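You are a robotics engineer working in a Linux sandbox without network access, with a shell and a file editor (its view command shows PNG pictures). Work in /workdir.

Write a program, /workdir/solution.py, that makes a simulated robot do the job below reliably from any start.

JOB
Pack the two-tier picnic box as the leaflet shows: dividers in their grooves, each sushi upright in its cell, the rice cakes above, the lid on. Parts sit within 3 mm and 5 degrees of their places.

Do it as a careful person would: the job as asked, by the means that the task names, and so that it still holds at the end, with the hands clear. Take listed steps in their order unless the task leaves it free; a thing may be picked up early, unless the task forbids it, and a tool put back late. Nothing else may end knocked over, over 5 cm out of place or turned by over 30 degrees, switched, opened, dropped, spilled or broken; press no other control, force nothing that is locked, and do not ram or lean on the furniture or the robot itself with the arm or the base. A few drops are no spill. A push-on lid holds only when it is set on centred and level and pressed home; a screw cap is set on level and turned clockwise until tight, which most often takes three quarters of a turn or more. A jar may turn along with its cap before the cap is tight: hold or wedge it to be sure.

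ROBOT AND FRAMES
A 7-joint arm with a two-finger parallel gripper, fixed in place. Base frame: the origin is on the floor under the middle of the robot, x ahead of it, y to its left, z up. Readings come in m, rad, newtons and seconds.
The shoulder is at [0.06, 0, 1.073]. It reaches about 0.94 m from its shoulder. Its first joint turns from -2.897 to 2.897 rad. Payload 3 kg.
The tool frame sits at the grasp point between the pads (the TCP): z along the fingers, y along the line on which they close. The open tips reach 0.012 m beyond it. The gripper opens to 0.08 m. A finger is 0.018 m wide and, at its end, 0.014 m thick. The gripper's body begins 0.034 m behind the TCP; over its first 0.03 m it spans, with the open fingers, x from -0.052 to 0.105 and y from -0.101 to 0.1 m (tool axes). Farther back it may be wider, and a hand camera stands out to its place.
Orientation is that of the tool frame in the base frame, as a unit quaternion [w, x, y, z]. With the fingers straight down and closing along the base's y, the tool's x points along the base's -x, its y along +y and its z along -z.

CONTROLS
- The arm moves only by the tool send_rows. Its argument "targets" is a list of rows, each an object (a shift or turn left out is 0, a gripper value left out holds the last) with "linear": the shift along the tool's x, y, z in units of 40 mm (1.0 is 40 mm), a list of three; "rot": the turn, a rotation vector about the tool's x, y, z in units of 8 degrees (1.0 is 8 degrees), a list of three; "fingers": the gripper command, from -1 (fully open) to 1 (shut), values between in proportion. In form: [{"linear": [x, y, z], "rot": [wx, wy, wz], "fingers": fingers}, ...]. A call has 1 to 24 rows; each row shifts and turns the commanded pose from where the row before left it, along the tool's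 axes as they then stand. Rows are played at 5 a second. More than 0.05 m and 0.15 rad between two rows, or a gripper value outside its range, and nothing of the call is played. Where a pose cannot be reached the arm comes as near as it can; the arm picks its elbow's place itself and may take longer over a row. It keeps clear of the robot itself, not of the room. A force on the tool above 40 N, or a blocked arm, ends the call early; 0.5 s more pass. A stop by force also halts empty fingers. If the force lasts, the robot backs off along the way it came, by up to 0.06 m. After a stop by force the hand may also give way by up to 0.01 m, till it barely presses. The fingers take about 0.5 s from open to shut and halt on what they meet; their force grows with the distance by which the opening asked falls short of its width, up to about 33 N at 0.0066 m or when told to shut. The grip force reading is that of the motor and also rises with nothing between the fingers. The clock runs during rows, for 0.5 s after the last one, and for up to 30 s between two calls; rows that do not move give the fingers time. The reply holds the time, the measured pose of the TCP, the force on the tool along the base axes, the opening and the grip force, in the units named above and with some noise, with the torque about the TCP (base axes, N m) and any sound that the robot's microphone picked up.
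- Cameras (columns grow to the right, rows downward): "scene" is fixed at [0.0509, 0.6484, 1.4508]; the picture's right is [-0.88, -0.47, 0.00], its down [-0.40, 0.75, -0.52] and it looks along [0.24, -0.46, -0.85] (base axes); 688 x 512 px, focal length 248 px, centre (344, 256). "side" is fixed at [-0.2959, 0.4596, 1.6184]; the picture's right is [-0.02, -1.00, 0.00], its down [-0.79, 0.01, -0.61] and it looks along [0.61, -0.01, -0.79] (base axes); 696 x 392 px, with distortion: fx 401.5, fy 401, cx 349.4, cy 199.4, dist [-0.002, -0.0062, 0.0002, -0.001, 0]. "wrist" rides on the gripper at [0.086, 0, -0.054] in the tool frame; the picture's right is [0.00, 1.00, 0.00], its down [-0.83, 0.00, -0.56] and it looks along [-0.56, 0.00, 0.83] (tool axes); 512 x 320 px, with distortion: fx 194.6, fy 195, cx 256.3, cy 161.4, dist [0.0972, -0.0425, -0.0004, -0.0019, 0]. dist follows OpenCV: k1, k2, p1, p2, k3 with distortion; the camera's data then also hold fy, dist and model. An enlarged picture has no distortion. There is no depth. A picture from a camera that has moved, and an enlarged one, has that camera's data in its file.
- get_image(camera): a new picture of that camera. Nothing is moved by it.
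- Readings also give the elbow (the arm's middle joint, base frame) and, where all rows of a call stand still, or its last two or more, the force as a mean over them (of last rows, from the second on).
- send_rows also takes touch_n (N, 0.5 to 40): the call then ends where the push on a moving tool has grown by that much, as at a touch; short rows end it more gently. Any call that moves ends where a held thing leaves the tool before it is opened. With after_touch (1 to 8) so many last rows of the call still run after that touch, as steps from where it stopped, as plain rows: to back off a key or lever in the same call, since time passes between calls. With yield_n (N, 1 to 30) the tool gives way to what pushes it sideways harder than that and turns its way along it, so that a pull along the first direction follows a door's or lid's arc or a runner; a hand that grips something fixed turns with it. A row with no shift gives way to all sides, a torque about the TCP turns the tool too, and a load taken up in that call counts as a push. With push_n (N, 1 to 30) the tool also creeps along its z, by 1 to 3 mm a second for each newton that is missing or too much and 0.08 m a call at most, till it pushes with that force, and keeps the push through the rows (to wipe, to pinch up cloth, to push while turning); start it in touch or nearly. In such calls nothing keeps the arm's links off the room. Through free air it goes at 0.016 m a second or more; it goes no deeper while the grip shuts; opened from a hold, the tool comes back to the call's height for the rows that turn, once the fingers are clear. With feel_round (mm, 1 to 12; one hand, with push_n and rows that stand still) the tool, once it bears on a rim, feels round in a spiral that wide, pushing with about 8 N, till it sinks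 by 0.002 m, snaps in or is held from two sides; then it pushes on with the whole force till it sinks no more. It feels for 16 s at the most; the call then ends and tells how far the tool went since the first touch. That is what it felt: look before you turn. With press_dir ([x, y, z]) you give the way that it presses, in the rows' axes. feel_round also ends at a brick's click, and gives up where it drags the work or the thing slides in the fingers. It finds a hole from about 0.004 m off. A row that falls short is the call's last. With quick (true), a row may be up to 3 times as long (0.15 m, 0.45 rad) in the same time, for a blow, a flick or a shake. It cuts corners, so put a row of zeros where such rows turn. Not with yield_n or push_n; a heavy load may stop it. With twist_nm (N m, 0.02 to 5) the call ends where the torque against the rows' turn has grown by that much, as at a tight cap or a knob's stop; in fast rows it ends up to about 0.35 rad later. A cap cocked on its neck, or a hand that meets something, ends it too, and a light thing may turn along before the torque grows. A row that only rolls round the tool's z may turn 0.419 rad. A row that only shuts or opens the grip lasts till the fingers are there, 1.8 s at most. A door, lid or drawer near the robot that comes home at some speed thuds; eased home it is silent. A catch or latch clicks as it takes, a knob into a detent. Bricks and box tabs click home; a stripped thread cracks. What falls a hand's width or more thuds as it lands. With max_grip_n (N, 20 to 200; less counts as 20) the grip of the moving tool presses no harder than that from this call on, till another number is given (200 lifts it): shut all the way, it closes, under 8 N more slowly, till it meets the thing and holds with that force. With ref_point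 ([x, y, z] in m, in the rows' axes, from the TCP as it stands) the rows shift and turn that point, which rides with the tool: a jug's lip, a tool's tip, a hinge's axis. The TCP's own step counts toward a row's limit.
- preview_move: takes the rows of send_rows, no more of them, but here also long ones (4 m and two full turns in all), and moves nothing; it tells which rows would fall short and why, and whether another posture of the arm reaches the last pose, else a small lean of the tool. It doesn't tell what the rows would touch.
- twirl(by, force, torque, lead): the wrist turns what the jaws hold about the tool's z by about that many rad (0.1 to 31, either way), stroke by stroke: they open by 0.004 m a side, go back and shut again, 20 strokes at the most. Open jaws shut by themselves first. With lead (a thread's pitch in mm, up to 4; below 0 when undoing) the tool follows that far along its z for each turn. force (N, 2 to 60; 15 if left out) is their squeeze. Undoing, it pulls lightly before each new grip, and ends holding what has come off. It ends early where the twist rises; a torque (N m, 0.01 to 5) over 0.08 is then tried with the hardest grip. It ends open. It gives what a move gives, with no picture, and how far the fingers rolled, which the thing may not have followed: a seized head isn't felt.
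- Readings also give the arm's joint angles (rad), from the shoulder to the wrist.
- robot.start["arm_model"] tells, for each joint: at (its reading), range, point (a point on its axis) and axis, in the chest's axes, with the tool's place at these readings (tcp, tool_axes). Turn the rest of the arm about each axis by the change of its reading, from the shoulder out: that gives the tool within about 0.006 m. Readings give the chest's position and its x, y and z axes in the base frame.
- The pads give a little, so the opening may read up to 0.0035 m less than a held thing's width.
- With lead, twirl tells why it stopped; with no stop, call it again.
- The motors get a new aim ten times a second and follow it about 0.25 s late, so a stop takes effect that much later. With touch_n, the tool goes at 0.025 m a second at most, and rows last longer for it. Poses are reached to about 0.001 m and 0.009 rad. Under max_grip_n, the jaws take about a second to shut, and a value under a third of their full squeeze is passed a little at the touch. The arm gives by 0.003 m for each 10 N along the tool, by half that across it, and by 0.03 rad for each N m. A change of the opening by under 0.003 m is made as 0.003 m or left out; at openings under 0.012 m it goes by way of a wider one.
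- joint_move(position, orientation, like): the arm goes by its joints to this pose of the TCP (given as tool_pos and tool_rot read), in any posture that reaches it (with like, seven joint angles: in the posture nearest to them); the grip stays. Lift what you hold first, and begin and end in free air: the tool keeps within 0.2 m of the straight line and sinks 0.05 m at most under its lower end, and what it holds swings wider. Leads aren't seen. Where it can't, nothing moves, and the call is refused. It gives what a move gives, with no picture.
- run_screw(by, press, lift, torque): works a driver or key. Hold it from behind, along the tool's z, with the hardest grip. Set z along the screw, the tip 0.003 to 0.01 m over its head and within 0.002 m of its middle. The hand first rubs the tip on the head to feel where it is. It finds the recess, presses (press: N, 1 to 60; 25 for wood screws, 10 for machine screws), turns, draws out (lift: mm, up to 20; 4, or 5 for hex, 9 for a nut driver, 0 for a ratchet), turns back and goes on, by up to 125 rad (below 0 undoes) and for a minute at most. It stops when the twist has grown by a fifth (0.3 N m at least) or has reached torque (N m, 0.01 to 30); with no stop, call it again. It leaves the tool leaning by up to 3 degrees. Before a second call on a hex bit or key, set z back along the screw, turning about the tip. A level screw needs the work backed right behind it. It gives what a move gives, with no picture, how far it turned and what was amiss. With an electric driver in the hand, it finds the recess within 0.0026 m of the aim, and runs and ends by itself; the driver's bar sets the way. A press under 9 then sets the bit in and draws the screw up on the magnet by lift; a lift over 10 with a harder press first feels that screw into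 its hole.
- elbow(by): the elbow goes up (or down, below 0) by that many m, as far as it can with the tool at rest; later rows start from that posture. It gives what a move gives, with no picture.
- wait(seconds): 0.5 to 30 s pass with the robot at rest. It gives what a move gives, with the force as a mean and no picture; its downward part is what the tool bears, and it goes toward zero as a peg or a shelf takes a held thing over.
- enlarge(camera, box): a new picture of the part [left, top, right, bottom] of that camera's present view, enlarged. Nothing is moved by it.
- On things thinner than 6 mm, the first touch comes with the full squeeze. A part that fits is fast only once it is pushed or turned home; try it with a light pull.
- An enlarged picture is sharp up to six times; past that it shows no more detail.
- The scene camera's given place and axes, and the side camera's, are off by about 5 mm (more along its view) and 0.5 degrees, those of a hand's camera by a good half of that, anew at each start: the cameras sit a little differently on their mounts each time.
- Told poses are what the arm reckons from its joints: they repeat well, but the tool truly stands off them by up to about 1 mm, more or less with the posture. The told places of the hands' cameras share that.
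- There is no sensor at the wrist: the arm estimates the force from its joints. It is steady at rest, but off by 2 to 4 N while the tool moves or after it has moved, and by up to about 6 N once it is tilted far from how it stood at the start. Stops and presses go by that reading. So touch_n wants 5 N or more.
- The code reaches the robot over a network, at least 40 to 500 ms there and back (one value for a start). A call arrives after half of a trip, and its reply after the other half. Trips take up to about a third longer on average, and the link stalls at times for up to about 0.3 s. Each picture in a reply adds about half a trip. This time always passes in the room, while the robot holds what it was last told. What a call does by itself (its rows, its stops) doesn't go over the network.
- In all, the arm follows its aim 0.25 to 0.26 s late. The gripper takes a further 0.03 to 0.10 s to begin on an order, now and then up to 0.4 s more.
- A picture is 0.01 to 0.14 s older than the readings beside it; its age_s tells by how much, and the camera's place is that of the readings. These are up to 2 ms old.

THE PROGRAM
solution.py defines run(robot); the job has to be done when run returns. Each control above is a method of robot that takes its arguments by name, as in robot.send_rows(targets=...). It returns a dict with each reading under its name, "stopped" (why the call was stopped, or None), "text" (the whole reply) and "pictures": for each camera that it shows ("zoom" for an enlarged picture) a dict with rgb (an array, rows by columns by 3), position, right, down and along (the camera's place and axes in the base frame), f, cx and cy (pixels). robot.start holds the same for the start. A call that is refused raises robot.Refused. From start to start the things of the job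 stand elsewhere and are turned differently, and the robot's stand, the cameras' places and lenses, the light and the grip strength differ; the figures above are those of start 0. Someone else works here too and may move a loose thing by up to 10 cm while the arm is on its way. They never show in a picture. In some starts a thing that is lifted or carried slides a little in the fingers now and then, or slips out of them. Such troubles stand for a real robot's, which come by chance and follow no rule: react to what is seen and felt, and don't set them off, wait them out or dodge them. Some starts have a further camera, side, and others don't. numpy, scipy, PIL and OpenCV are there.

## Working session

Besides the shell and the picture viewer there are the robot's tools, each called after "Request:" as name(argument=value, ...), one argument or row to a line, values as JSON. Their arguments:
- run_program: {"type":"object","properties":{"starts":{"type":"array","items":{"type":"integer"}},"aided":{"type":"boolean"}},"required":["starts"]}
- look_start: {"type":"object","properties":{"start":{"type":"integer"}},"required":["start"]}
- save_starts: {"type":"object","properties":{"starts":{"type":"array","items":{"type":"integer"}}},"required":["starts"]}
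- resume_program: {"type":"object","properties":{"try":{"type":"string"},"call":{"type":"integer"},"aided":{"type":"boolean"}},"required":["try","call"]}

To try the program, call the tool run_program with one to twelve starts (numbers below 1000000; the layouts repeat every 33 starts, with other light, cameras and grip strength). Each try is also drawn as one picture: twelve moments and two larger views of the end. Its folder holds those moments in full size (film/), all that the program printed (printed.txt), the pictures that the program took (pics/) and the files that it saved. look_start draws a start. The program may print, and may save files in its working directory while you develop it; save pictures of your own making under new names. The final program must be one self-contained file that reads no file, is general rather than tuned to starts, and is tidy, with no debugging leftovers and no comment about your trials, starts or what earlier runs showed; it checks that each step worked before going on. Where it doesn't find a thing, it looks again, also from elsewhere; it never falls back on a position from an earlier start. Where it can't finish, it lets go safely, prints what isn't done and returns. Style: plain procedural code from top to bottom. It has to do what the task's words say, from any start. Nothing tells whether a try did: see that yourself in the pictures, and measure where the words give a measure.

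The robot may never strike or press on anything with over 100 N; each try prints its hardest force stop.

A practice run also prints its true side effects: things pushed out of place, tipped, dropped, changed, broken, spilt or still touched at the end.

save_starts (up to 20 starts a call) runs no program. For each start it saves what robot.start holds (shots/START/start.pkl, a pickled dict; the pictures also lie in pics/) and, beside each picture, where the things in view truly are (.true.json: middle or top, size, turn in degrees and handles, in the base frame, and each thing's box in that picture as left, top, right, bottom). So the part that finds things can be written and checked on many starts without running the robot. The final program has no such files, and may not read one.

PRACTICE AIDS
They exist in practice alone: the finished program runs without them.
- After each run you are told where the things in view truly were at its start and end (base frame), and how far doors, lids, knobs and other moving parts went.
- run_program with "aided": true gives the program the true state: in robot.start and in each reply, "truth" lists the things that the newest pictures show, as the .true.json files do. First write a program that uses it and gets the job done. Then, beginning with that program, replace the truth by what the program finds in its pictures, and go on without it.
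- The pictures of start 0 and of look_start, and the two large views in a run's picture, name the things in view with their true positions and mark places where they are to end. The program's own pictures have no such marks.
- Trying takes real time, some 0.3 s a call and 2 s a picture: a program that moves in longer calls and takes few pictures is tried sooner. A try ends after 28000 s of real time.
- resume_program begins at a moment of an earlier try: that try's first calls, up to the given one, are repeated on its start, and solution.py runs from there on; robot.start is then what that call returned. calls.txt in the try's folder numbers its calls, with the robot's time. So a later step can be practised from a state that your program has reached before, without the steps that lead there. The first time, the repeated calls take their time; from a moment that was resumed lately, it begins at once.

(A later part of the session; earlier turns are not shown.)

```bash
cd /workdir && cat dev/p2.py dev/p3.py
```

```text
# ---------------------------------------------------------------- pictures

# Ranges of hue (degrees, with the width of their soft ends), saturation and brightness; the table is
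# a neutral grey of brightness 1.
COLOURS = {
    'red': ((-4, 13, 5), (0.5, 2), (0.1, 9)),
    'tuna': ((-28, 13, 6), (0.42, 2), (0.1, 9)),
    'crimson': ((-30, 3, 6), (0.42, 2), (0.1, 9)),
    'salmon': ((12, 28, 6), (0.48, 2), (0.25, 9)),
    'egg': ((38.5, 62, 7), (0.57, 2), (0.25, 9)),
    'gold': ((39, 62, 6), (0.34, 2), (0.12, 9)),
    'wood': ((22, 62, 5), (0.22, 2), (0.15, 9)),
    'pink': ((-112, -1, 8), (0.13, 0.56), (0.25, 9)),
    'green': ((66, 140, 12), (0.2, 2), (0.2, 9)),
    'plum': ((-80, -20, 10), (0.24, 2), (0.15, 1.2)),
    'white': ((-200, 400, 1), (-1, 0.22), (0.5, 9)),
    'rice': ((-200, 400, 1), (-1, 0.3), (0.4, 9)),
    'wrap': ((-200, 400, 1), (-1, 0.6), (-1, 0.5)),
    'black': ((-200, 400, 1), (-1, 0.6), (-1, 0.33)),
}


def balance(raws):
    """Gains that turn the pale table in these pictures into a grey of brightness 1."""
    colours = np.vstack([raw['rgb'][::3, ::3].reshape(-1, 3) for raw in raws]).astype(float)
    most, least = colours.max(1), colours.min(1)
    pale = colours[(most > 60) & (most < 245) & (most - least < 0.36 * most)]
    if len(pale) < 100:
        return np.full(3, 1 / 130)
    return 1 / (np.median(pale / pale.mean(1, keepdims=True), 0) * np.median(pale.mean(1)))


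def told_pose(raw):
    axes = np.column_stack([raw['right'], raw['down'], raw['along']])
    return pose(raw['position'], Rotation.from_matrix(axes).as_matrix())


def develop(raw, gains, on_hand):
    rgb = cv2.GaussianBlur((raw['rgb'] * gains).astype(np.float32), (0, 0), 0.7)
    picture = SimpleNamespace(
        rgb=rgb, hsv=cv2.cvtColor(rgb, cv2.COLOR_RGB2HSV), told=told_pose(raw), on_hand=on_hand,
        focal=np.array([raw['f'], raw.get('fy', raw['f'])]), centre=np.array([raw['cx'], raw['cy']]) - 0.5,
        dist=np.array(raw.get('dist', np.zeros(5)), float), size=np.array(rgb.shape[1::-1]),
        tool=now.tool, opening=now.opening, open_view=np.ones(rgb.shape[:2], np.uint8), maps={})
    if on_hand:
        mask_fingers(picture, now.tool)
    return picture


def mask_fingers(picture, tool):
    for side, (low, high) in product((1, -1), hand_boxes(now.opening)[:4]):
        cover(picture, apply(tool, corners(low, high) * [1, side, 1]), picture.open_view, 0)


def corners(low, high):
    return np.array([[x, y, z] for x in (low[0], high[0]) for y in (low[1], high[1]) for z in (low[2], high[2])])


def camera(picture):
    return picture.told @ now.correction if picture.on_hand else picture.told


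def project(picture, points, eye=None):
    """Pixel places and depths of points."""
    local = apply(inverse(camera(picture) if eye is None else eye), points)
    depth = np.maximum(local[..., 2], 1e-3)
    x, y = local[..., 0] / depth, local[..., 1] / depth
    k1, k2, p1, p2, k3 = picture.dist
    r2 = np.minimum(x * x + y * y, 2.6)
    gain = 1 + r2 * (k1 + r2 * (k2 + r2 * k3))
    if p1 or p2:
        x, y = np.clip(x, -3, 3), np.clip(y, -3, 3)
    flat = np.stack([x * gain + 2 * p1 * x * y + p2 * (r2 + 2 * x * x),
                     y * gain + 2 * p2 * x * y + p1 * (r2 + 2 * y * y)], -1)
    return flat * picture.focal + picture.centre, depth


def rays(picture, spots):
    flat = (np.asarray(spots, float).reshape(-1, 1, 2) - picture.centre) / picture.focal
    flat = cv2.undistortPoints(flat, np.eye(3), picture.dist).reshape(-1, 2)
    return unit(np.c_[flat, np.ones(len(flat))] @ camera(picture)[:3, :3].T)


def onto_level(picture, spots, height):
    """Where the rays through these pixels meet a level plane."""
    origin, ways = camera(picture)[:3, 3], rays(picture, spots)
    return origin + ways * (height - origin[2]) / np.minimum(ways[:, 2:], -0.05)


def cover(picture, points, mask, value):
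    """Paint the convex outline of some points into a mask."""
    spots = np.clip(project(picture, points)[0], -4000, 4000)
    cv2.fillConvexPoly(mask, cv2.convexHull(np.round(spots).astype(np.int32)), value)


def sample(image, spots):
    return map_coordinates(image, [spots[..., 1], spots[..., 0]], order=1)


def in_view(picture, points):
    return sample(picture.open_view, project(picture, points)[0]) > 0


def likeness(picture, colour):
    """A map, from 0 to 1, of how well each pixel matches a colour."""
    if colour not in picture.maps:
        if colour == 'redness':
            value = 1.5 * (picture.rgb[..., 0] - picture.rgb[..., 1])
        elif colour == 'yellowness':
            value = 3 * (picture.rgb[..., 1] - picture.rgb[..., 2])
        elif colour == 'blueness':
            value = 5 * (picture.rgb[..., 2] - picture.rgb[..., 1]) / (picture.rgb[..., 0] + 0.15)
        elif colour == 'paleness':
            value = np.log((picture.rgb[..., 1] + picture.rgb[..., 2] + 0.04) / (picture.rgb[..., 0] + 0.1))
        elif colour == 'darkness':
            value = -0.8 * np.log(picture.hsv[..., 2] + 0.2)
        else:
            hue, saturation, brightness = COLOURS[colour]
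            value = 1.0
            for channel, (low, high, soft) in (((picture.hsv[..., 0] + 120) % 360 - 120, hue),
                                               (picture.hsv[..., 1], (*saturation, 0.14)),
                                               (picture.hsv[..., 2], (*brightness, 0.12))):
                value = value * np.clip(np.minimum(channel - low, high - channel) / soft + 0.5, 0, 1)
        picture.maps[colour] = value.astype(np.float32)
    return picture.maps[colour]


def blobs(picture, mask, least=12):
    """Outlines of the patches of a mask, each with whether it is wholly in view."""
    clear = cv2.erode(picture.open_view, np.ones((3, 3), np.uint8), borderValue=0)
    found = cv2.findContours(mask.astype(np.uint8) & picture.open_view, cv2.RETR_EXTERNAL, cv2.CHAIN_APPROX_NONE)[0]
    return [(c[:, 0], clear[c[:, 0, 1], c[:, 0, 0]].all()) for c in found if cv2.contourArea(c) >= least]


def take(points=None):
    """A wrist picture; with points, enlarged to show just them."""
    box = None
    if points is not None:
        spots = project(now.lens, points, now.tool @ now.mount @ now.correction)[0]
        low, high = np.maximum(spots.min(0), 0), np.minimum(spots.max(0), now.lens.size)
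        half = now.lens.size * max(np.max((high - low) / now.lens.size), 1 / 6) / 2
        if np.all(high > low) and half[0] < 0.43 * now.lens.size[0]:
            middle = np.clip((low + high) / 2, half, now.lens.size - half)
            box = np.r_[middle - half, middle + half].astype(int).tolist()
    reply = now.robot.enlarge(camera='wrist', box=box) if box else now.robot.get_image(camera='wrist')
    raw = reply['pictures']['zoom' if box else 'wrist']
    now.tool = told_pose(raw) @ inverse(now.mount)
    return develop(raw, now.gains, True)


# ---------------------------------------------------------------- fitting models to edges

def edge(start, end, colour, spacing=4 * MM):
    """A straight model edge; seen from the camera, the colour lies to its left."""
    start, end = np.asarray(start, float), np.asarray(end, float)
    count = max(2, round(length(end - start) / spacing))
    shares = (np.arange(count)[:, None] + 0.5) / count
    return start + shares * (end - start), np.tile(unit(end - start), (count, 1)), colour


def circle(radius, height, colour=None, count=40):
    angles = np.arange(count) * 2 * np.pi / count
    c, s = np.cos(angles), np.sin(angles)
    return np.c_[radius * c, radius * s, np.full(count, height)], np.c_[-s, c, 0 * c], colour


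def rectangle(half, height, colour, spacing=4 * MM):
    ring = [[half[0] * x, half[1] * y, height] for x, y in ((1, -1), (1, 1), (-1, 1), (-1, -1))]
    return [edge(ring[i - 1], ring[i], colour, spacing) for i in range(4)]


def silhouette(body, eye, colour, spacing=2 * MM):
    """The outline of a convex body, given by points, as seen from the eye."""
    view = turn(shortest_turn(body.mean(0) - eye, UP))
    local = (body - eye) @ view.T
    flat = (local[:, :2] / np.maximum(local[:, 2:], 1e-3)).astype(np.float32)
    ring = body[cv2.convexHull(flat, clockwise=True, returnPoints=False)[:, 0]]
    ring = np.vstack([ring, ring[:1]])
    walked = np.r_[0, np.cumsum(np.linalg.norm(np.diff(ring, axis=0), axis=1))]
    stops = np.arange(spacing / 2, walked[-1], spacing)
    behind, points, ahead = (np.column_stack([np.interp(stops + step, walked, axis) for axis in ring.T])
                             for step in (-0.2 * MM, 0, 0.2 * MM))
    return points, unit(ahead - behind), colour


def part(edges, chosen):
    return edges[0][chosen], edges[1][chosen], edges[2]


def trace(picture, points, tangents, colour, reach):
    """Search across model edges for where a colour begins.

    Returns the places found, the unit normals, which of them count, and which could be seen at all."""
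    spots, depth = project(picture, points)
    along = unit(project(picture, points + 0.2 * MM * tangents)[0] - spots)
    inward = along[:, ::-1] * [1, -1]
    width = np.clip(reach * picture.focal[0] / np.median(depth), 2, 70)
    steps = np.arange(-np.ceil(width) - 3, np.ceil(width) + 3.1, 0.5)
    grid = (spots[:, None, None] + steps[None, :, None, None] * inward[:, None, None]
            + np.array([-1.5, 0, 1.5])[None, None, :, None] * along[:, None, None])
    profile = sample(likeness(picture, colour), grid).mean(2)
    shown = minimum_filter1d(sample(picture.open_view, grid[:, :, 1]), 11, axis=1) > 0
    rise = (gaussian_filter1d(profile, 2.0, axis=1, order=1) * shown)[:, 4:-4]
    before, peak, after, steps = rise[:, :-2], rise[:, 1:-1], rise[:, 2:], steps[5:-5]
    merit = peak * (peak >= np.maximum(before, after)) * (1 - 0.4 * (steps / width) ** 2)
    best = np.arange(len(points)), merit.argmax(1)
    offset = steps + 0.25 * (before - after) / np.minimum(before - 2 * peak + after, -1e-9)
    good, visible = merit[best] > 0.016, shown[:, len(shown[0]) // 2]
    return spots + np.where(good, offset[best], 0)[:, None] * inward, inward, good & visible, visible


def pad_edges(picture):
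    """The outline of the dark finger pads, in the base frame."""
    gap, edges = picture.opening / 2 / MM, []
    for side in (1, -1):
        left, right = sorted([side * (gap + 2), side * (gap + 8)])
        flank = [[8.45, side * (gap + 9.55), -4], [8.45, side * (gap + 9.55), 7]][::side]
        for ends in ([[8.45, right, 9.65], [8.45, left, 9.65]], [[-8.45, left, -5.6], [-8.45, right, -5.6]], flank):
            edges.append(edge(*apply(picture.tool, np.array(ends) * MM), 'darkness', 0.25 * MM))
    return edges


def match_edges(picture, edges, place, reach):
    """Trace a model's edges. Returns the matches, and how many points could be seen at all."""
    matches, possible = [], 0
    for colour in {colour for points, _, colour in edges if len(points)}:
        points, tangents = (np.vstack([e[i] for e in edges if e[2] == colour]) for i in (0, 1))
        found, inward, good, visible = trace(picture, apply(place, points), tangents @ place[:3, :3].T, colour, reach)
        matches.append((picture, points[good], found[good], inward[good]))
        possible += visible.sum()
    return matches, possible


def fit(pictures, model, start, spread, reaches, pads=()):
    """Move a model from a starting pose till its edges lie on those in the pictures.

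    model(eye) lists the edges as seen from a place in the model's own frame; spread says how far each
    of the pose's six numbers may stray. With pictures of the finger pads, the camera's seat on the hand
    is fitted too. Returns the pose and the share of the edges that match."""
    spread = np.maximum(np.r_[spread, [4 * MM] * 3 + [0.6 * DEG] * 3 if pads else []], 1e-7)
    change, correction, share = np.zeros(len(spread)), now.correction, 0.0

    def errors(change):
        place, parts = nudged(start, change), []
        for picture, points, found, inward in matches:
            eye = picture.told @ nudged(correction, change[6:]) if pads else None
            fixed = any(picture is other for other in pads)
            spots, depth = project(picture, points if fixed else apply(place, points), eye)
            parts.append(np.sum((spots - found) * inward, 1) * depth / picture.focal[0])
        return np.concatenate(parts)

    for reach in reaches:
        place = nudged(start, change)
        traced = [match_edges(picture, model(apply(inverse(place), camera(picture)[:3, 3])), place, reach)
                  for picture in pictures]
        traced += [match_edges(picture, pad_edges(picture), np.eye(4), min(reach, 5 * MM)) for picture in pads]
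        matches = [match for found, _ in traced for match in found]
        if sum(len(match[1]) for match in matches) < 8:
            return place, 0.0
        for _ in range(3):
            error = errors(change)
            slopes = np.column_stack([(errors(change + 1e-5 * step) - error) / 1e-5 for step in np.eye(len(change))])
            weights = 1 / (1 + (error / max(reach / 4, 0.3 * MM)) ** 2) / MM ** 2
            change = change - np.linalg.solve(slopes.T @ (weights[:, None] * slopes) + np.diag(spread ** -2),
                                              slopes.T @ (weights * error) + change / spread ** 2)
        if pads:
            now.correction = nudged(correction, change[6:])
        share = np.sum(np.abs(errors(change)) < max(reaches[-1] / 2, 0.7 * MM)) / sum(count for _, count in traced)
    return nudged(start, change), share


# ---------------------------------------------------------------- the tiers

TIER_HALF, TIER_INNER_HALF = np.array([95, 83]) * MM, np.array([90, 78]) * MM
TIER_RED_HALF = np.array([90.7, 78.95]) * MM
TIER_HEIGHT, TIER_RED_TOP, TIER_FLOOR, TIER_PITCH = 50 * MM, 49.5 * MM, 8 * MM, 47 * MM
RIB_TOP, LONG_GROOVE, SHORT_GROOVE = 32 * MM, 26 * MM, 30 * MM
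LEVEL = np.array([30 * MM, 30 * MM, 30 * MM, 0, 0, 20 * DEG])


def tier_edges(eye):
    return rectangle(TIER_RED_HALF, TIER_RED_TOP, 'redness')


def spot_tiers(picture):
    """Rough poses of open tiers: red level rectangles, their distance told by their size."""
    origin, places = camera(picture)[:3, 3], []
    mask = cv2.morphologyEx((likeness(picture, 'red') > 0.5).astype(np.uint8), cv2.MORPH_OPEN, np.ones((3, 3)))
    for outline, whole in blobs(picture, mask, 300):
        flat = (onto_level(picture, outline, origin[2] - 1) - origin)[:, :2].astype(np.float32)
        middle, sides, angle = cv2.minAreaRect(flat)
        scale = np.sqrt(4 * TIER_RED_HALF.prod() / (sides[0] * sides[1]))
        filled = cv2.contourArea(flat) / (sides[0] * sides[1])
        if filled > 0.85 and 1.04 < max(sides) / min(sides) < 1.28 and scale < 1.1:
            foot = origin + scale * np.r_[middle, -1] - TIER_RED_TOP * UP
            place = pose(foot, spin(angle * DEG + (sides[1] > sides[0]) * np.pi / 2))
            place, share = fit([picture], tier_edges, place, LEVEL, np.array([8, 4, 2]) * MM * max(1, scale / 0.3))
            if share > 0.7:
                places.append(place)
    return places


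def grooves(picture, place):
    """Above zero where the walls of a tier show the lower tier's grooves rather than the upper's."""
    eye, contrasts = apply(inverse(place), camera(picture)[:3, 3]), {True: [], False: []}
    for axis, side in ((0, 1), (0, -1), (1, 1), (1, -1)):
        if side * eye[axis] < TIER_INNER_HALF[axis] - 0.04:
            for along in np.array([-1, 0, 1]) * (LONG_GROOVE, SHORT_GROOVE)[axis]:
                points = np.full((25, 3), 24 * MM)
                points[:, axis] = side * (TIER_INNER_HALF[axis] - MM)
                points[:, 1 - axis] = along + np.linspace(-9, 9, 25) * MM
                points = apply(place, points)
                if in_view(picture, points).all():
                    shade = np.log(sample(picture.rgb[..., 0], project(picture, points)[0]) + 0.05)
                    contrasts[bool(along)].append(np.ptp(shade - gaussian_filter1d(shade, 6)))
    return np.mean(contrasts[True] or [0]) - np.mean(contrasts[False] or [0])


# ---------------------------------------------------------------- the lid, the dividers and the leaflet

LID_TOP, HANDLE_TOP = 10 * MM, 28 * MM
HANDLE_HALF = np.array([30, 7]) * MM
DIVIDER_LENGTH = {'long': 179 * MM, 'short': 155 * MM, 'plain': 155 * MM}
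DIVIDER_HEIGHT, DIVIDER_THICKNESS, RACK_FLOOR = 23.6 * MM, 3.5 * MM, 4 * MM
LEAFLET_SIZE = np.array([420, 297]) * MM


def slab(half, low, high):
    return corners([*-np.asarray(half), low], [*half, high])


def bevelled(half, low, high, cut):
    return np.vstack([slab(half, low, high - cut), slab(half - cut, low, high)])


def lid_edges(eye):
    return [silhouette(bevelled(TIER_HALF - 0.5 * MM, 4.7 * MM, LID_TOP, 2.2 * MM), eye, 'darkness', 4 * MM),
            silhouette(bevelled(HANDLE_HALF, 10.7 * MM, HANDLE_TOP, 1.5 * MM), eye, 'redness', 1.5 * MM)]


def spot_lids(picture, foot):
    """Poses of lids that stand at this height: a red handle on a dark plate."""
    places = []
    for outline, whole in blobs(picture, likeness(picture, 'red') > 0.5, 25):
        flat = onto_level(picture, outline, foot + 21 * MM)[:, :2].astype(np.float32)
        middle, sides, angle = cv2.minAreaRect(flat)
        if whole and 45 * MM < max(sides) < 90 * MM and 8 * MM < min(sides) < 45 * MM:
            start = pose([*middle, foot], spin(angle * DEG + (sides[1] > sides[0]) * np.pi / 2))
            if sample(likeness(picture, 'black'), project(picture, apply(start, circle(0.05, LID_TOP)[0]))[0]).mean() > 0.4:
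                tries = [fit([picture], lid_edges, nudged(start, [0, 0, 0, 0, 0, twist * DEG]), LEVEL * [1, 1, 0, 1, 1, 1],
                             np.array([14, 8, 4, 2]) * MM) for twist in (0, -12, 12)]
                place, share = max(tries, key=lambda result: result[1])
                if share > 0.6:
                    places.append(place)
    return places


def divider_body(kind):
    half, cut = DIVIDER_LENGTH[kind] / 2, 2 * MM
    return np.vstack([slab([half, DIVIDER_THICKNESS / 2], cut, DIVIDER_HEIGHT - cut),
                      slab([half - cut, DIVIDER_THICKNESS / 2], 0, DIVIDER_HEIGHT)])


def divider_model(kind):
    return lambda eye: [silhouette(divider_body(kind), eye, 'yellowness', 1.2 * MM)]


def spot_rack(picture):
    """The middle and direction of the largest group of golden strips, with its area; or None."""
    step, height = 2 * MM, now.table + 22 * MM
    grid = np.mgrid[-0.45:0.45:step, -0.45:0.45:step].transpose(1, 2, 0) + picture.tool[:2, 3]
    spots = project(picture, np.dstack([grid, np.full(grid.shape[:2], height)]))[0]
    gold = sample(likeness(picture, 'gold') * (picture.hsv[..., 1] > 0.48) * picture.open_view, spots)
    groups = cv2.morphologyEx((gold > 0.5).astype(np.uint8), cv2.MORPH_CLOSE, np.ones((11, 11)))
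    best = None
    for outline in cv2.findContours(groups, cv2.RETR_EXTERNAL, cv2.CHAIN_APPROX_NONE)[0]:
        inside = cv2.drawContours(np.zeros_like(groups), [outline], 0, 1, -1) > 0
        area, sides = inside.sum() * step ** 2, np.array(cv2.minAreaRect(outline)[1]) * step
        if area > 0.002 and 0.13 < sides.max() < 0.28:
            across = np.gradient(cv2.GaussianBlur(gold, (0, 0), 1))
            stripes = (across[0] + 1j * across[1])[inside] ** 2
            merit = abs(stripes.sum())
            if merit > 0.4 * np.abs(stripes).sum() and (best is None or merit > best[0]):
                best = merit, pose([*grid[inside].mean(0), now.table + RACK_FLOOR], spin(np.angle(stripes.sum()) / 2 + np.pi / 2))
    return best


def yellow_at(picture, place, x, y, z):
    """How yellow a picture is at points given in a pose's frame."""
    points = apply(place, np.stack(np.broadcast_arrays(x, y, z), -1))
    return sample(likeness(picture, 'yellowness'), project(picture, points)[0])


def spot_dividers(picture, rack):
    """The dividers that stand side by side around this pose, as (long or short, pose)."""
    steps, found = np.arange(-120, 121) * MM, []
    tops = yellow_at(picture, rack, steps, steps[:, None], DIVIDER_HEIGHT)
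    across = gaussian_filter1d(np.median(tops[:, 70:-70], 1), 1.5)
    for row in find_peaks(across, distance=18, prominence=0.3 * np.ptp(across))[0]:
        along = tops[row - 1:row + 2].max(0)
        golden = label(binary_closing(along > 0.6 * np.median(along[70:-70]), np.ones(9)))[0]
        strip = steps[golden == golden[len(steps) // 2]]
        kind = min(('long', 'short'), key=lambda kind: abs(DIVIDER_LENGTH[kind] - np.ptp(strip)))
        place, share = fit([picture], divider_model(kind), nudged(rack, [strip.mean(), steps[row], 0, 0, 0, 0]),
                           [10 * MM, 10 * MM, 0, 0, 0, 5 * DEG], np.array([5, 3, 1.5]) * MM)
        if share > 0.4 and abs(DIVIDER_LENGTH[kind] - np.ptp(strip)) < 10 * MM:
            found.append((kind, place))
    return found


def notches(picture, place, kind):
    """From 0 to about 1: how plainly a divider's side shows the notches that one of this kind has."""
    along, height = (SHORT_GROOVE, DIVIDER_HEIGHT - 5 * MM) if kind == 'long' else (LONG_GROOVE, 5 * MM)
    face = np.sign(apply(inverse(place), camera(picture)[:3, 3])[1]) * DIVIDER_THICKNESS / 2
    shade = yellow_at(picture, place, np.array([-1, 1]) * (along + np.arange(-9, 10)[:, None] * MM), face, height)
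    return 1 - np.mean(shade[5:-5].min(0) / np.maximum(np.median(shade, 0), 0.05))


def spot_leaflet(pictures):
    """Points all over the leaflet, from the print that several pictures share; or None."""
    finder, marks, points = cv2.SIFT_create(contrastThreshold=0.02), [], []
    for picture in pictures:
        grey = np.clip(picture.rgb.mean(2) * 150, 0, 255).astype(np.uint8)
        keys, looks = finder.detectAndCompute(grey, picture.open_view)
        if len(keys) > 2:
            marks.append((camera(picture)[:3, 3], rays(picture, [key.pt for key in keys]), looks))
    for (a, ways_a, looks_a), (b, ways_b, looks_b) in combinations(marks, 2):
        for first, second in cv2.BFMatcher().knnMatch(looks_a, looks_b, k=2):
            way_a, way_b = ways_a[first.queryIdx], ways_b[first.trainIdx]
            if first.distance < 0.85 * second.distance and way_a @ way_b < 0.99:
                s, t = np.linalg.lstsq(np.column_stack([way_a, -way_b]), b - a, rcond=None)[0]
                point = a + s * way_a
                if length(point - b - t * way_b) < 3 * MM and 0.1 < s < 0.7 and 0.02 < point[2] - now.table < 0.3:
                    points.append(point)
    points, best, chance = np.array(points), [], np.random.default_rng(0)
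    for _ in range(600 if len(points) > 10 else 0):
        a, b, c = points[chance.choice(len(points), 3, replace=False)]
        normal = unit(np.cross(b - a, c - a))
        near = points[np.abs((points - a) @ normal) < 3 * MM]
        if 0.2 < abs(normal[2]) < 0.75 and len(near) > len(best):
            best = near
    if len(best) < 12:
        return None
    middle = best.mean(0)
    normal = np.linalg.svd(best - middle)[2][2]
    across = unit(np.cross(UP, normal))
    upward = unit(UP - normal * normal[2])
    foot = middle - upward * (middle[2] - now.table) / upward[2]
    seen = np.clip((best - foot) @ across, -LEAFLET_SIZE[0], LEAFLET_SIZE[0])
    sides = min(seen.max() - LEAFLET_SIZE[0], seen.min()), max(seen.min() + LEAFLET_SIZE[0], seen.max())
    u, v = np.meshgrid(np.arange(*sides, 8 * MM), np.arange(0, LEAFLET_SIZE[1] + 12 * MM, 8 * MM))
    return foot + u.reshape(-1, 1) * across + v.reshape(-1, 1) * upward
```

```bash
cd /workdir && cat dev/dbg.py dev/off.py tmp/t50.py tmp/t51.py; cat dev/build.sh; ls; du -sh . ; df -h . | tail -1
```

```text
# ======== debug hooks (not part of the final program)
import time as _time, pickle as _pickle, traceback as _tb
np.set_printoptions(precision=1, suppress=True, linewidth=200)
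_LOG = open('log.txt', 'w'); _S = SimpleNamespace(t=0, call=0, pic=0, truth=[], depth=0, recs=[], raw=None)
def _log(*a):
    print(f'[{_S.t:6.1f} c{_S.call} p{_S.pic}]' + ' ' * _S.depth, *a, file=_LOG, flush=True)
def _ps(T): return f"{np.round(T[:3,3]*1000,1)} y{np.degrees(bearing(T[:3,0])):.1f} t{np.degrees(angle_between(T[:3,2],UP)):.1f}"
_NAMES = dict(lower='lower', upper='upper', lid='lid', long='long', short='short', plain='plain', tuna='tuna', salmon='salmon', egg='egg', cucumber='cucumber', plum='plum', pink='pink', green='green')
def _err(kind, place):
    c = apply(place, extent(kind).mean(0)); T = [t for t in _S.truth if _NAMES[kind] in t['name']]
    if not T: return ''
    t = min(T, key=lambda t: length(c - t['centre']))
    if length(c - t['centre']) > 0.15: return ''
    return f"ERR{(c - t['centre']) * 1e3} tilt{t['tilt']}" + ('' if kind in FOOD else f" dyaw{wrap(bearing(place[:3,0]) / DEG - t['yaw'], 180):.1f}")
class _Proxy:
    def __init__(s, r): s._r = r
    def __getattr__(s, n):
        f = getattr(s._r, n)
        if n in ('start', 'Refused'): return f
        def g(**k):
            r = f(**k); _S.call += 1; _S.t = r.get('time_s', _S.t)
            if n in ('get_image', 'enlarge'):
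                _S.pic += 1
                if 'truth' in r: _S.truth = r['truth']
            if n in ('elbow', 'joint_move'): _log('POSTURE', n, now.joints, np.array(r['joint angles']))
            if 'out of reach' in r.get('text', ''): n != 'elbow' and _log('SHORT', r['text'].split('out of reach')[1][:130].replace('\n', ' '))
            if r.get('stopped'): _log('STOP', n, len(k.get('targets', [])), {a: b for a, b in k.items() if a != 'targets'}, r['stopped'][:110], 'F', np.array(r['ft_force']))
            for line_ in r.get('text', '').split('\n'):
                if 'sound' in line_.lower() or 'heard' in line_.lower(): _log('SOUND', line_[:120])
            return r
        return g
def _wrap(name, after=None, before=None):
    f = globals()[name]
    def g(*a, **k):
        if before: _log(name, before(*a, **k))
        _S.depth += 1; t0 = _time.process_time()
        try: r = f(*a, **k)
        except Trouble as e:
            _log(name, 'TROUBLE', e); raise
        finally: _S.depth -= 1
        if after: _log(name, '->', after(r, *a, **k), f'({_time.process_time() - t0:.1f}s)')
        return r
    globals()[name] = g
_develop = develop
def develop(raw, gains, on_hand):
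    p = _develop(raw, gains, on_hand); p.raw = raw; p.n = _S.pic; return p
def _rec(tag, pics, **k):
    _S.recs.append(dict(tag=tag, t=_S.t, pics=[dict(raw=p.raw, tool=p.tool, opening=p.opening, view=np.packbits(p.open_view), n=p.n) for p in pics], correction=now.correction, gains=now.gains, table=getattr(now, 'table', 0), truth=_S.truth, **k))
_fit = fit
def fit(pictures, model_, start, spread, reaches, pads=()):
    import sys
    r = _fit(pictures, model_, start, spread, reaches, pads); who = sys._getframe(1).f_code.co_name
    if who in _WATCH:
        L = sys._getframe(1).f_locals; th = L.get('thing') or (now.held if who == 'match_end' and spread[1] == 0 else None) or L.get('tier') or L.get('far')
        d = inverse(start) @ r[0]
        _log('fit', who, th.kind, f'share {r[1]:.2f} d{d[:3,3]*1e3} r{turn_vector(d[:3,:3])/DEG}', _err(th.kind, r[0]))
        _rec(who, pictures, kind=th.kind, start=start, place=r[0], share=r[1])
    return r
_WATCH = {'match_end', 'check_grip', 'pick', 'track', 'examine', 'calibrate', 'survey', 'inspect', 'refit', 'unmoved'}
def _ff(r, kind, pictures, middle, boxed):
    _rec('food', pictures, kind=kind, start=pose(middle, np.eye(3)), place=r[0], share=r[1], boxed=boxed, things=_things()); return f'{kind} {r[1]:.2f} {_ps(r[0])} {_err(kind, r[0])}'
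_wrap('fit_food', _ff)
_wrap('survey', lambda r: f'table {now.table*1e3:.1f} leaflet {len(now.leaflet)} corr {now.correction[:3,3]*1e3} {turn_vector(now.correction[:3,:3])/DEG}\n' + '\n'.join(f'      {t.kind} {_ps(t.place)} d{length((centre(t)-now.shoulder)[:2]):.3f}' for t in now.things))
_wrap('find_dividers', lambda r: [t.kind for t in loose(*DIVIDER_LENGTH)])
_wrap('pack', None, lambda s: f'==================== {s}')
def _gs(g):
    z = g[:3, 2]; return f'lean {np.degrees(angle_between(z, -UP)):.0f} at {g[:3,3]*1e3}'
_wrap('plan', lambda r, *a: f'{r[0]:.1f} ' + (_gs(r[2].tool) + f' worldlean {np.degrees(angle_between((r[1] @ r[2].tool)[:3,2], -UP)):.0f}' if r[2] else ''))
_wrap('pick', lambda r, *a: f'opening {now.opening*1e3:.1f} squeeze {now.squeeze:.1f}')
_wrap('restage', None, lambda *a: '')
_wrap('square_up', None, lambda *a: ''); _wrap('put_away', None, lambda *a: '')
_wrap('notches', lambda r, *a: round(r, 2))
_wrap('search', lambda r, *a: r)
def _lg():
    _S.j3 = 0
    h = [t for t in things(*TIERS) if t is not now.held]; h = min(h, key=lambda t: length((carried() - t.place)[:3, 3] - 0.02 * UP))
    return f'{now.held.kind} rel {h.kind} {_ps(inverse(h.place) @ carried())} F{now.force} open {now.opening*1e3:.1f} sq {now.squeeze:.1f}'
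_wrap('let_go', None, _lg)
_wrap('inspect', lambda r, th, tg: f'{_ps(inverse(target_place(tg)) @ th.place)} share {_S.recs[-1]["share"]:.2f}'); _wrap('drag', None, lambda th, t, s, d: f'{s*1e3} {d*1e3:.1f}'); _wrap('unmoved', lambda r, *a: r); _wrap('close_softly', lambda r, *a: f'{now.opening*1e3:.1f} {now.squeeze:.1f}')
def _things(): return [(t.kind, t.place.copy(), t.astray) for t in now.things]
def _lo(r, th, pictures, point, reach):
    _rec('locate', pictures, kind=th.kind, start=pose(point, np.eye(3)), reach=reach, place=r[0], share=r[1], things=_things()); return f'{th.kind} {r[1]:.2f} {_ps(r[0])} {_err(th.kind, r[0])}'
def _fr(r, th, pictures):
    _rec('free', pictures, kind=th.kind, start=th.place, place=r[0], share=r[1], things=_things()); return f'{th.kind} {r[1]:.2f} {_ps(r[0])} {_err(th.kind, r[0])}'
def _where(th):
    t = things('lower')[0]; c = apply(inverse(t.place), centre(th)) * 1e3
    return f'{th.kind} t{tilt(th.place) / DEG:.0f} ' + (f'tier{np.round(c).astype(int)}' if np.all(np.abs(c[:2]) < 100) else f'{"box" if over_box(centre(th)) and th.kind not in BOX else "table"} z{c[2]:.0f}')
_wrap('locate', _lo); _wrap('fit_freely', _fr); _wrap('seek', lambda r, th: _where(th)); _wrap('landed', lambda r, th: r)
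_wrap('easiest_grip', lambda r, *a: f'{r[1].cost:.1f} hold {r[1].hold*1e3:.1f} {_gs(r[1].tool)} world {_gs(r[0] @ r[1].tool)}' if r[1] else None)
for _n in ('tip_over_handle', 'push_upright', 'lay_flat', 'nudge', 'give_up'): _wrap(_n, None, lambda *a: '')
_wrap('overlap', None); _wrap('advance'); _wrap('drop_held', None, lambda: now.held.kind)
_wrap('travel'); _wrap('set_down'); _wrap('examine')
_run = run
def run(robot):
    t0 = _time.time()
    try: _run(_Proxy(robot))
    except Exception: _log(_tb.format_exc()); print(_tb.format_exc()[-120:])
    _log('END real', round(_time.time() - t0), 'cpu', round(_time.process_time()))
    _pickle.dump(dict(recs=_S.recs, now={k: v for k, v in vars(now).items() if k in ('shoulder', 'table', 'mount', 'leaflet', 'rails')}), open('recs.pkl', 'wb'))
# offline loader: from off import *
import glob as _g, pickle, sys, time
exec(compile(''.join(open(f).read() for f in sorted(_g.glob('/workdir/dev/p[0-9]*.py'))),'sol','exec'))
from common import load_start, load_pic
np.set_printoptions(precision=4,suppress=True,linewidth=170)
now.correction=np.eye(4)
def load_cap(run):
    d=pickle.load(open(f'/workdir/runs/{run}/cap.pkl','rb')); now.correction=np.eye(4)
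    now.gains=balance([d['log'][0]['pic']]); P=[]
    for l in d['log']:
        now.tool=l['tool']; now.opening=l['opening']; p=develop(l['pic'],now.gains,True); p.tag=l['tag']; P.append(p)
    return P,d['start']['truth'],d
def show(p,k=1):
    im=np.clip(p.rgb[...,::-1]*150,0,255).astype(np.uint8); im[p.open_view==0]//=2
    return cv2.resize(im,None,fx=k,fy=k,interpolation=cv2.INTER_CUBIC)
def draw(im,p,model,place,k=1,col=(255,255,0)):
    for pts,_,c in model(apply(inverse(place),camera(p)[:3,3])):
        if len(pts):
            for u in project(p,apply(place,pts))[0]:
                if abs(u).max()<3000: cv2.circle(im,tuple(np.round(((u+.5)*k-.5)*16).astype(int)),12,col,-1,cv2.LINE_AA,4)
    return im
def sheet(ims,cols,name='/workdir/tmp/m.png'):
    H=max(i.shape[0] for i in ims); W=max(i.shape[1] for i in ims); ims=[np.pad(i,((0,H-i.shape[0]),(0,W-i.shape[1]),(0,0))) for i in ims]
    while len(ims)%cols: ims.append(ims[0]*0)
    cv2.imwrite(name,np.vstack([np.hstack(ims[i:i+cols]) for i in range(0,len(ims),cols)]))
def ps(T): return f"{np.round(T[:3,3]*1000,1)} yaw {np.degrees(bearing(T[:3,0])):.1f} tilt {np.degrees(angle_between(T[:3,2],UP)):.1f}"

def calib(P,th):
    C=[p for p in P if p.tag=='cal']; F=[p for p in P if p.tag=='fing' and p.opening>.05]
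    for p in F: p.open_view[:]=1
    T=pose(np.array(th[0]['centre'])-0.025*UP,spin(th[0]['yaw']*DEG)); now.table=0.74
    return fit(C,tier_edges,T,LEVEL,np.array([8,5,3,2,1,1])*MM,F)
RUNS=[r[14:] for r in sorted(_g.glob('/workdir/runs/008*'))]

def load_recs(run):
    d=pickle.load(open(f'/workdir/runs/{run}/recs.pkl','rb')); vars(now).update(d['now']); return d['recs']
def pics_of(r):
    now.correction=r['correction']; now.table=r['table']; now.gains=r['gains']; P=[]
    for q in r['pics']:
        now.tool=q['tool']; now.opening=q['opening']; p=develop(q['raw'],r['gains'],True); p.n=q['n']
        p.open_view=np.unpackbits(q['view'])[:p.open_view.size].reshape(p.open_view.shape); P.append(p)
    return P
def caption(im,t): cv2.putText(im,t,(3,14),0,0.45,(0,255,255),1); return im
def err(r,place):
    k=r['kind']; c=apply(place,extent(k).mean(0)); T=[t for t in r['truth'] if k in t['name']]
    if not T: return None
    t=min(T,key=lambda t:length(c-t['centre'])); return (c-t['centre'])*1e3, t
import sys,re,glob,json; sys.path.insert(0,'dev')
from off import *
def world(run):
    R=load_recs(run); now.held=None; now.things=[]; now.packed={}
    L=open(f'runs/{run}/log.txt').read().split('survey ->')[1].split('pack ==')[0]
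    for k,p,y in re.findall(r'\n\s+(\w+) \[(.*?)\] y(\S+)',L):
        now.things.append(Thing(k,pose(np.array(p.split(),float)*MM,spin(float(y)*DEG))))
    now.tool=R[-1]['pics'][0]['tool']; return R
if __name__=='__main__':
    R=world('039_start84'); print(now.shoulder)
    tier=things('lower')[0]
    toward, box, options = unit((now.shoulder - centre(tier)) * [1, 1, 0]), extent('lower')[None], []
    fixed = around(obstacles(*stack(tier), *things(*FOOD)), centre(tier), 0.25, 0.25)
    print([round(plan(loose(s[0])[0], step_target(s))[0],1) for s in STEPS[:4]])
    for shift, way, angle in product(np.arange(15, 100, 7.5) * MM, range(-60, 61, 20), range(-25, 26, 5)):
        place = pose(tier.place[:3, 3] + shift * spin(way * DEG) @ toward, spin(angle * DEG) @ tier.place[:3, :3])
        food = [thing for thing in loose(*FOOD) if box_distance(box, apply(inverse(place), [centre(thing)])) < 28 * MM]
        d=box_distance(box, apply(inverse(place), fixed))
        if d>3*MM:
            old,known=tier.place,now.things; now.things=[t for t in known if t not in food]; relocate(tier,place)
            c=[plan(loose(s[0])[0], step_target(s))[0] for s in STEPS[:4]]; now.things=known; relocate(tier,old)
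            if max(c)<99: print(shift*1e3,way,angle,len(food),round(d*1e3,1),np.round(c,1),flush=True)
import sys; sys.path.insert(0,'tmp')
from t50 import *
from PIL import Image
for run in sys.argv[1:]:
    R=world(run); now.correction=R[-1]['correction']; now.gains=R[-1]['gains']; now.views=[]
    for f in sorted(glob.glob(f'runs/{run}/pics/*wrist.png'))[2:7]:
        raw=json.load(open(f[:-3]+'json')); raw['rgb']=np.array(Image.open(f).convert('RGB'))
        now.tool=told_pose(raw)@inverse(now.mount); now.opening=.08; now.views.append(develop(raw,now.gains,True))
    tier=things('lower')[0]; t0=time.time()
    for c,p,f in sorted(islice(nearer_places(tier),50),key=lambda o:o[0])[:6]: print(round(c,2),ps(inverse(tier.place)@p),[t.kind for t in f])
    print(time.time()-t0)
#!/bin/sh
cd /workdir; cat dev/p[1-9]*.py > solution.py
for x in "$@"; do cat dev/$x.py >> solution.py; done
python3 -m py_compile solution.py && wc -l solution.py
__pycache__
bak
dev
pics
runs
shots
solution.py
start0
tmp
8.4G	.
/dev/vda        252G  9.8G   72G  13% /
```

```bash
cd /workdir && cat dev/p1.py | sed -n 1,210p; cat dev/lg.sh; ls runs | tail -30
```

```text
"""Packs the two-tier picnic box in the order of its leaflet, guided by the wrist camera."""
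from dataclasses import dataclass
from itertools import combinations, islice, product
from types import SimpleNamespace

import cv2
import numpy as np
from scipy.ndimage import binary_closing, gaussian_filter, gaussian_filter1d, label, map_coordinates, minimum_filter1d
from scipy.signal import find_peaks
from scipy.spatial.transform import Rotation

MM = 0.001
DEG = np.pi / 180
UP = np.array([0.0, 0.0, 1.0])

# The arm and the hand.
DOWN = np.diag([-1.0, 1.0, -1.0])
WRIST_BACK, WRIST_ASIDE, WRIST_RADIUS = 0.207, 0.088, 0.068
WRIST_NEAR, WRIST_FAR = 0.225, 0.711
TWIST_MIN, TWIST_MAX = -102 * DEG, 192 * DEG
FULL_OPENING = 0.08

# What is known of the robot and the table at present.
now = SimpleNamespace()


class Trouble(Exception):
    """A step has not worked."""


class Stuck(Exception):
    """The job cannot be finished."""


# ---------------------------------------------------------------- geometry

def turn(vector):
    return Rotation.from_rotvec(vector).as_matrix()


def turn_vector(matrix):
    return Rotation.from_matrix(matrix).as_rotvec()


def spin(angle):
    c, s = np.cos(angle), np.sin(angle)
    return np.array([[c, -s, 0.0], [s, c, 0.0], [0.0, 0.0, 1.0]])


def unit(vector):
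    return vector / np.maximum(np.linalg.norm(vector, axis=-1, keepdims=True), 1e-12)


def length(vector):
    return float(np.linalg.norm(vector))


def bearing(vector):
    return float(np.arctan2(vector[1], vector[0]))


def wrap(angle, period=2 * np.pi):
    return (angle + period / 2) % period - period / 2


def angle_between(a, b):
    return float(np.arctan2(length(np.cross(a, b)), np.dot(a, b)))


def shortest_turn(a, b):
    """The turn vector that takes the direction a to the direction b."""
    return unit(np.cross(a, b) + [1e-12, 0, 0]) * angle_between(a, b)


def pose(position, rotation):
    matrix = np.eye(4)
    matrix[:3, :3], matrix[:3, 3] = rotation, position
    return matrix


def apply(matrix, points):
    return np.asarray(points, float) @ matrix[:3, :3].T + matrix[:3, 3]


def inverse(matrix):
    return pose(-matrix[:3, :3].T @ matrix[:3, 3], matrix[:3, :3].T)


def raised(matrix, height):
    return pose(matrix[:3, 3] + height * UP, matrix[:3, :3])


def nudged(matrix, change):
    """A pose shifted and turned along its own axes by six numbers."""
    return matrix @ pose(change[:3], turn(change[3:6]))


def hand(heading, lean=0.0):
    """Fingers down, the camera looking toward heading; a lean points the fingers that way too."""
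    return spin(heading) @ DOWN @ turn([0.0, -lean, 0.0])


# ---------------------------------------------------------------- moving the arm

def keep(reply):
    """Note the readings of a reply and return why its call was stopped, if it was."""
    w, x, y, z = reply['tool_rot']
    now.tool = pose(reply['tool_pos'], Rotation.from_quat([x, y, z, w]).as_matrix())
    now.opening, now.squeeze = reply['opening'], reply['gripper_force']
    now.force, now.joints = np.array(reply['ft_force']), np.array(reply['joint angles'])
    return reply['stopped']


def hand_boxes(opening):
    """The hand as boxes (low and high corner), mirrored in the tool's y; the first four are a finger."""
    gap = opening / 2 / MM
    return np.array([
        [[-9, gap, -6], [9, gap + 14, 12]],
        [[-10.5, gap, -13], [10.5, gap + 17.5, -6]],
        [[-10.5, gap, -18], [10.5, gap + 21, -13]],
        [[-10.5, gap, -34], [10.5, gap + 24.5, -18]],
        [[-32, -102, -105], [32, 102, -34]],
        [[-53, -18, -100], [0, 18, -48]],
        [[0, -17, -80], [106, 17, -35]],
        [[-50, -50, -270], [50, 50, -100]]]) * MM


def wrist_state(tools):
    """For tool poses: the wrist's distance from the shoulder, the hand's twist, and the wrist's place."""
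    x, z = tools[..., :3, 0], tools[..., :3, 2]
    out = tools[..., :3, 3] - WRIST_BACK * z - now.shoulder
    aside = unit(out - z * np.sum(out * z, -1, keepdims=True))
    twist = np.arctan2(np.sum(np.cross(aside, x) * z, -1), -np.sum(aside * x, -1))
    middle = (TWIST_MIN + TWIST_MAX) / 2
    wrist = out - WRIST_ASIDE * aside
    return np.linalg.norm(wrist, axis=-1), middle + wrap(twist - middle), now.shoulder + wrist


def within_reach(tool):
    """The pose, moved toward or away from the robot as far as the arm needs."""
    tool = tool.copy()
    for _ in range(4):
        distance = wrist_state(tool)[0]
        excess = distance - np.clip(distance, WRIST_NEAR, WRIST_FAR)
        tool[:2, 3] -= 1.05 * excess * unit((tool[:3, 3] - now.shoulder)[:2])
    return tool


def line(start, end, step=0.045):
    """Poses from start to end, a row apart; the hand turns the way that its last joint allows."""
    tilts, headings = [], []
    for tool in (start, end):
        tilts.append(shortest_turn(-UP, tool[:3, 2]))
        heading = bearing(-turn(-tilts[-1]) @ tool[:3, 0])
        nearly = bearing(tool[:3, 3] - now.shoulder) + wrist_state(tool)[1]
        headings.append(nearly + wrap(heading - nearly))
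    swing = abs(headings[1] - headings[0]) + length(tilts[1] - tilts[0])
    count = max(1, int(np.ceil(max(length(end[:3, 3] - start[:3, 3]) / step, swing / 0.14))))
    shares = np.arange(1, count + 1) / count
    if count > 1:
        shares = np.r_[0.4 / count, 0.4 / count + shares * (1 - 0.8 / count), 1.0]
    return [pose(start[:3, 3] + s * (end[:3, 3] - start[:3, 3]),
                 turn(tilts[0] + s * (tilts[1] - tilts[0]))
                 @ hand(headings[0] + s * (headings[1] - headings[0]))) for s in shares]


def finger_command(opening):
    return float(np.clip(1 - 2 * opening / FULL_OPENING, -1, 1))


def follow(tools, opening=None, **options):
    """Send the tool through these poses. Returns why it stopped early, or None."""
    rows, last = [], now.tool
    for tool in tools:
        change = inverse(last) @ tool
        shift, swing = change[:3, 3], turn_vector(change[:3, :3])
        parts = max(1, int(np.ceil(max(length(shift) / 0.049, length(swing) / 0.148))))
        for done in range(parts):
            along = turn(-swing * done / parts) @ shift / parts
            rows.append({'linear': (along / 0.04).tolist(), 'rot': (swing / parts / (8 * DEG)).tolist()})
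        last = tool
    if opening is not None:
        rows[0]['fingers'] = finger_command(opening)
    for first in range(0, len(rows), 24):
        stopped = keep(now.robot.send_rows(targets=rows[first:first + 24], **options))
        if stopped:
            return stopped
    return None


def miss(tool):
    """How far the tool is from a pose, in m and in rad."""
    change = inverse(now.tool) @ tool
    return length(change[:3, 3]), length(turn_vector(change[:3, :3]))


def settle(tool, near=0.5 * MM, square=0.5 * DEG, tries=3):
    """Correct what the joints' friction leaves of a move."""
    for _ in range(tries):
        distance, angle = miss(tool)
        if distance < near and angle < square:
            break
        stopped = follow(line(now.tool, tool, 0.02))
        if stopped:
            return stopped
    return None


def set_opening(opening):
    return keep(now.robot.send_rows(targets=[{'fingers': finger_command(opening)}]))
#!/bin/sh
# lg.sh RUN PATTERN BEFORE AFTER [NTH]
sed 's/the force on the tool changed by as much as was asked; the commanded pose now lies on the r//; s/the commanded pose is now the measured one//; s/stopped in row/row/' /workdir/runs/$1/log.txt | grep -v -E "advance TROUBLE|pack TROUBLE|POSTURE|restage TROUBLE|pick TROUBLE the .* not in the|drop_held TROUBLE|left the tool|unmoved ->" > /tmp/lg.txt
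n=$(grep -n -E "$2" /tmp/lg.txt | sed -n ${5:-1}p | cut -d: -f1)
sed -n "$((n-$3)),$((n+$4))p" /tmp/lg.txt | sed 's/^\[ *\([0-9]*\)\.[0-9] /[\1 /; s/ ([0-9.]*s)$//; s/   */ /g' | cut -c1-140
039_start66
039_start69
039_start71
039_start73
039_start76
039_start77
039_start78
039_start80
039_start81
039_start83
039_start84
039_start85
040_start66
040_start81
041_start66
041_start67
041_start68
041_start70
041_start72
041_start74
041_start75
041_start77
041_start81
041_start82
041_start84
041_start85
042_start67
042_start72
042_start81
042_start84
```

```bash
cd /workdir && dev/lg.sh 041_start75 "pack ====.*tuna" 0 60
```

```text
[352 c205 p67] pack ==================== ('tuna', 'lower', -60, -52, 8, 0)
[368 c215 p70] fit_food -> tuna 0.85 [204.4 318.2 739.4] y-0.0 t0.0 ERR[ 0.4 0.2 -0.5] tilt0
[368 c215 p70] plan -> 5.5 lean 6 at [ 4.8 0. 21.5] worldlean 6
[373 c218 p71] fit pick tuna share 1.00 d[ 0. -0. 0.] r[0. 0. 0.] ERR[ 0.4 0.2 -0.5] tilt0
[373 c218 p71] fit pick tuna share 0.78 d[ 0.2 -0.7 -0.3] r[0. 0. 0.] ERR[ 0.9 -0.3 -0.7] tilt0
[413 c254 p71] close_softly -> 30.2 1.2
[415 c256 p72] fit check_grip tuna share 0.87 d[-1.3 -0.1 -0.4] r[ 0. 3.2 -0. ] ERR[ 1. 0.2 -1.1] tilt0
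[415 c256 p72] pick -> opening 30.2 squeeze 0.5
[420 c258 p73] fit unmoved lower share 0.97 d[-0.3 -1.2 0.4] r[ 0. 0. -0.1] ERR[-0.8 -0.3 0. ] tilt0 dyaw0.1
[420 c259 p74] fit check_grip tuna share 0.82 d[-2.3 -0.1 0.1] r[ 0. 3.8 -0. ] ERR[-0.2 -0.2 -1.1] tilt0
[426 c263 p74] let_go tuna rel lower [-59.6 -51.9 24.2] y52.0 t0.1 F[-0.9 0.8 0.9] open 30.2 sq 0.2
[432 c268 p75] fit refit lower share 1.00 d[ 0.1 -0.3 0.1] r[ 0. -0. -0.1] ERR[ 0. 0.1 -0.3] tilt0 dyaw0.2
[432 c269 p76] fit inspect tuna share 0.49 d[-0.6 -0. -0. ] r[ 0. 0. -0.] ERR[ 0.6 0.3 -0.2] tilt0
[432 c269 p76] inspect -> [-0.1 -0.3 -0. ] y44.8 t0.0 share 0.49
[447 c277 p79] locate -> tuna 0.48 [507.2 313.1 757.1] y-19.9 t30.4 ERR[-0.1 0.8 5.3] tilt0
[456 c281 p81] fit_food -> tuna 0.67 [508.3 311.7 747.5] y1.0 t27.9 ERR[ 0.1 0.6 -4. ] tilt0
[456 c281 p81] seek -> tuna t28 tier[-61 -52 18]
[456 c281 p81] landed -> False
[456 c281 p81] restage 
[456 c281 p81] easiest_grip -> None
[456 c281 p81] easiest_grip -> None
[456 c281 p81] nudge 
[456 c281 p81] drag [-8. 0. 0.] 3.6
[467 c284 p81] STOP send_rows 21 {'touch_n': 12} row 8: o F [-0.2 0.5 1.6]
[485 c292 p84] locate -> tuna 0.49 [505.5 306.4 752.1] y-167.3 t13.7 ERR[-1.5 -1.2 1.8] tilt0
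[496 c297 p86] fit_food -> tuna 0.67 [506.8 315.6 751.9] y-7.9 t39.9 ERR[-0.4 1.1 -1.3] tilt0
[496 c297 p86] seek -> tuna t40 tier[-61 -52 21]
[496 c297 p86] landed -> False
[496 c297 p86] restage 
[496 c297 p86] easiest_grip -> None
[496 c297 p86] easiest_grip -> None
[496 c297 p86] nudge 
[496 c297 p86] drag [ 4. -6.9 0. ] 3.6
[529 c311 p89] locate -> tuna 0.47 [505.4 299.3 755.1] y63.1 t13.6 ERR[-1.8 -2.6 4.8] tilt0
[540 c316 p91] fit_food -> tuna 0.68 [509.3 315.2 752.5] y-8.5 t41.4 ERR[-0.1 1.6 -0.9] tilt0
[540 c316 p91] seek -> tuna t41 tier[-59 -51 21]
[540 c316 p91] landed -> False
[540 c316 p91] restage 
[540 c316 p91] easiest_grip -> None
[540 c316 p91] easiest_grip -> None
[540 c316 p91] nudge 
[540 c316 p91] drag [-8. 0. 0.] 3.6
[570 c330 p94] locate -> tuna 0.47 [497.6 303.5 755.1] y-156.1 t14.0 ERR[-1.1 -1.8 4.8] tilt0
[579 c334 p96] fit_food -> tuna 0.65 [506.2 312.2 749. ] y-8.1 t31.3 ERR[ 0.5 0.9 -3. ] tilt0
[579 c334 p96] seek -> tuna t31 tier[-61 -54 19]
[579 c334 p96] landed -> False
[579 c334 p96] restage 
[579 c334 p96] easiest_grip -> None
[579 c334 p96] easiest_grip -> None
[579 c334 p96] nudge 
[579 c334 p96] drag [-6.9 4. 0. ] 3.6
[611 c349 p99] locate -> tuna 0.49 [491.2 310.5 754.1] y58.3 t11.8 ERR[-1.9 -0.7 3.9] tilt0
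[618 c353 p101] fit_food -> tuna 0.69 [492. 316. 745.3] y-4.7 t24.3 ERR[-1.5 1.4 -5.9] tilt0
[618 c353 p101] seek -> tuna t24 tier[-71 -57 16]
[618 c353 p101] landed -> False
[618 c353 p101] restage 
[618 c353 p101] easiest_grip -> None
[618 c353 p101] easiest_grip -> None
[618 c353 p101] nudge 
[618 c353 p101] drag [ 6.9 -4. 0. ] 3.6
[642 c363 p104] locate -> tuna 0.47 [499.4 303.3 752.2] y48.3 t5.6 ERR[-1.2 -1.6 3.2] tilt0
```

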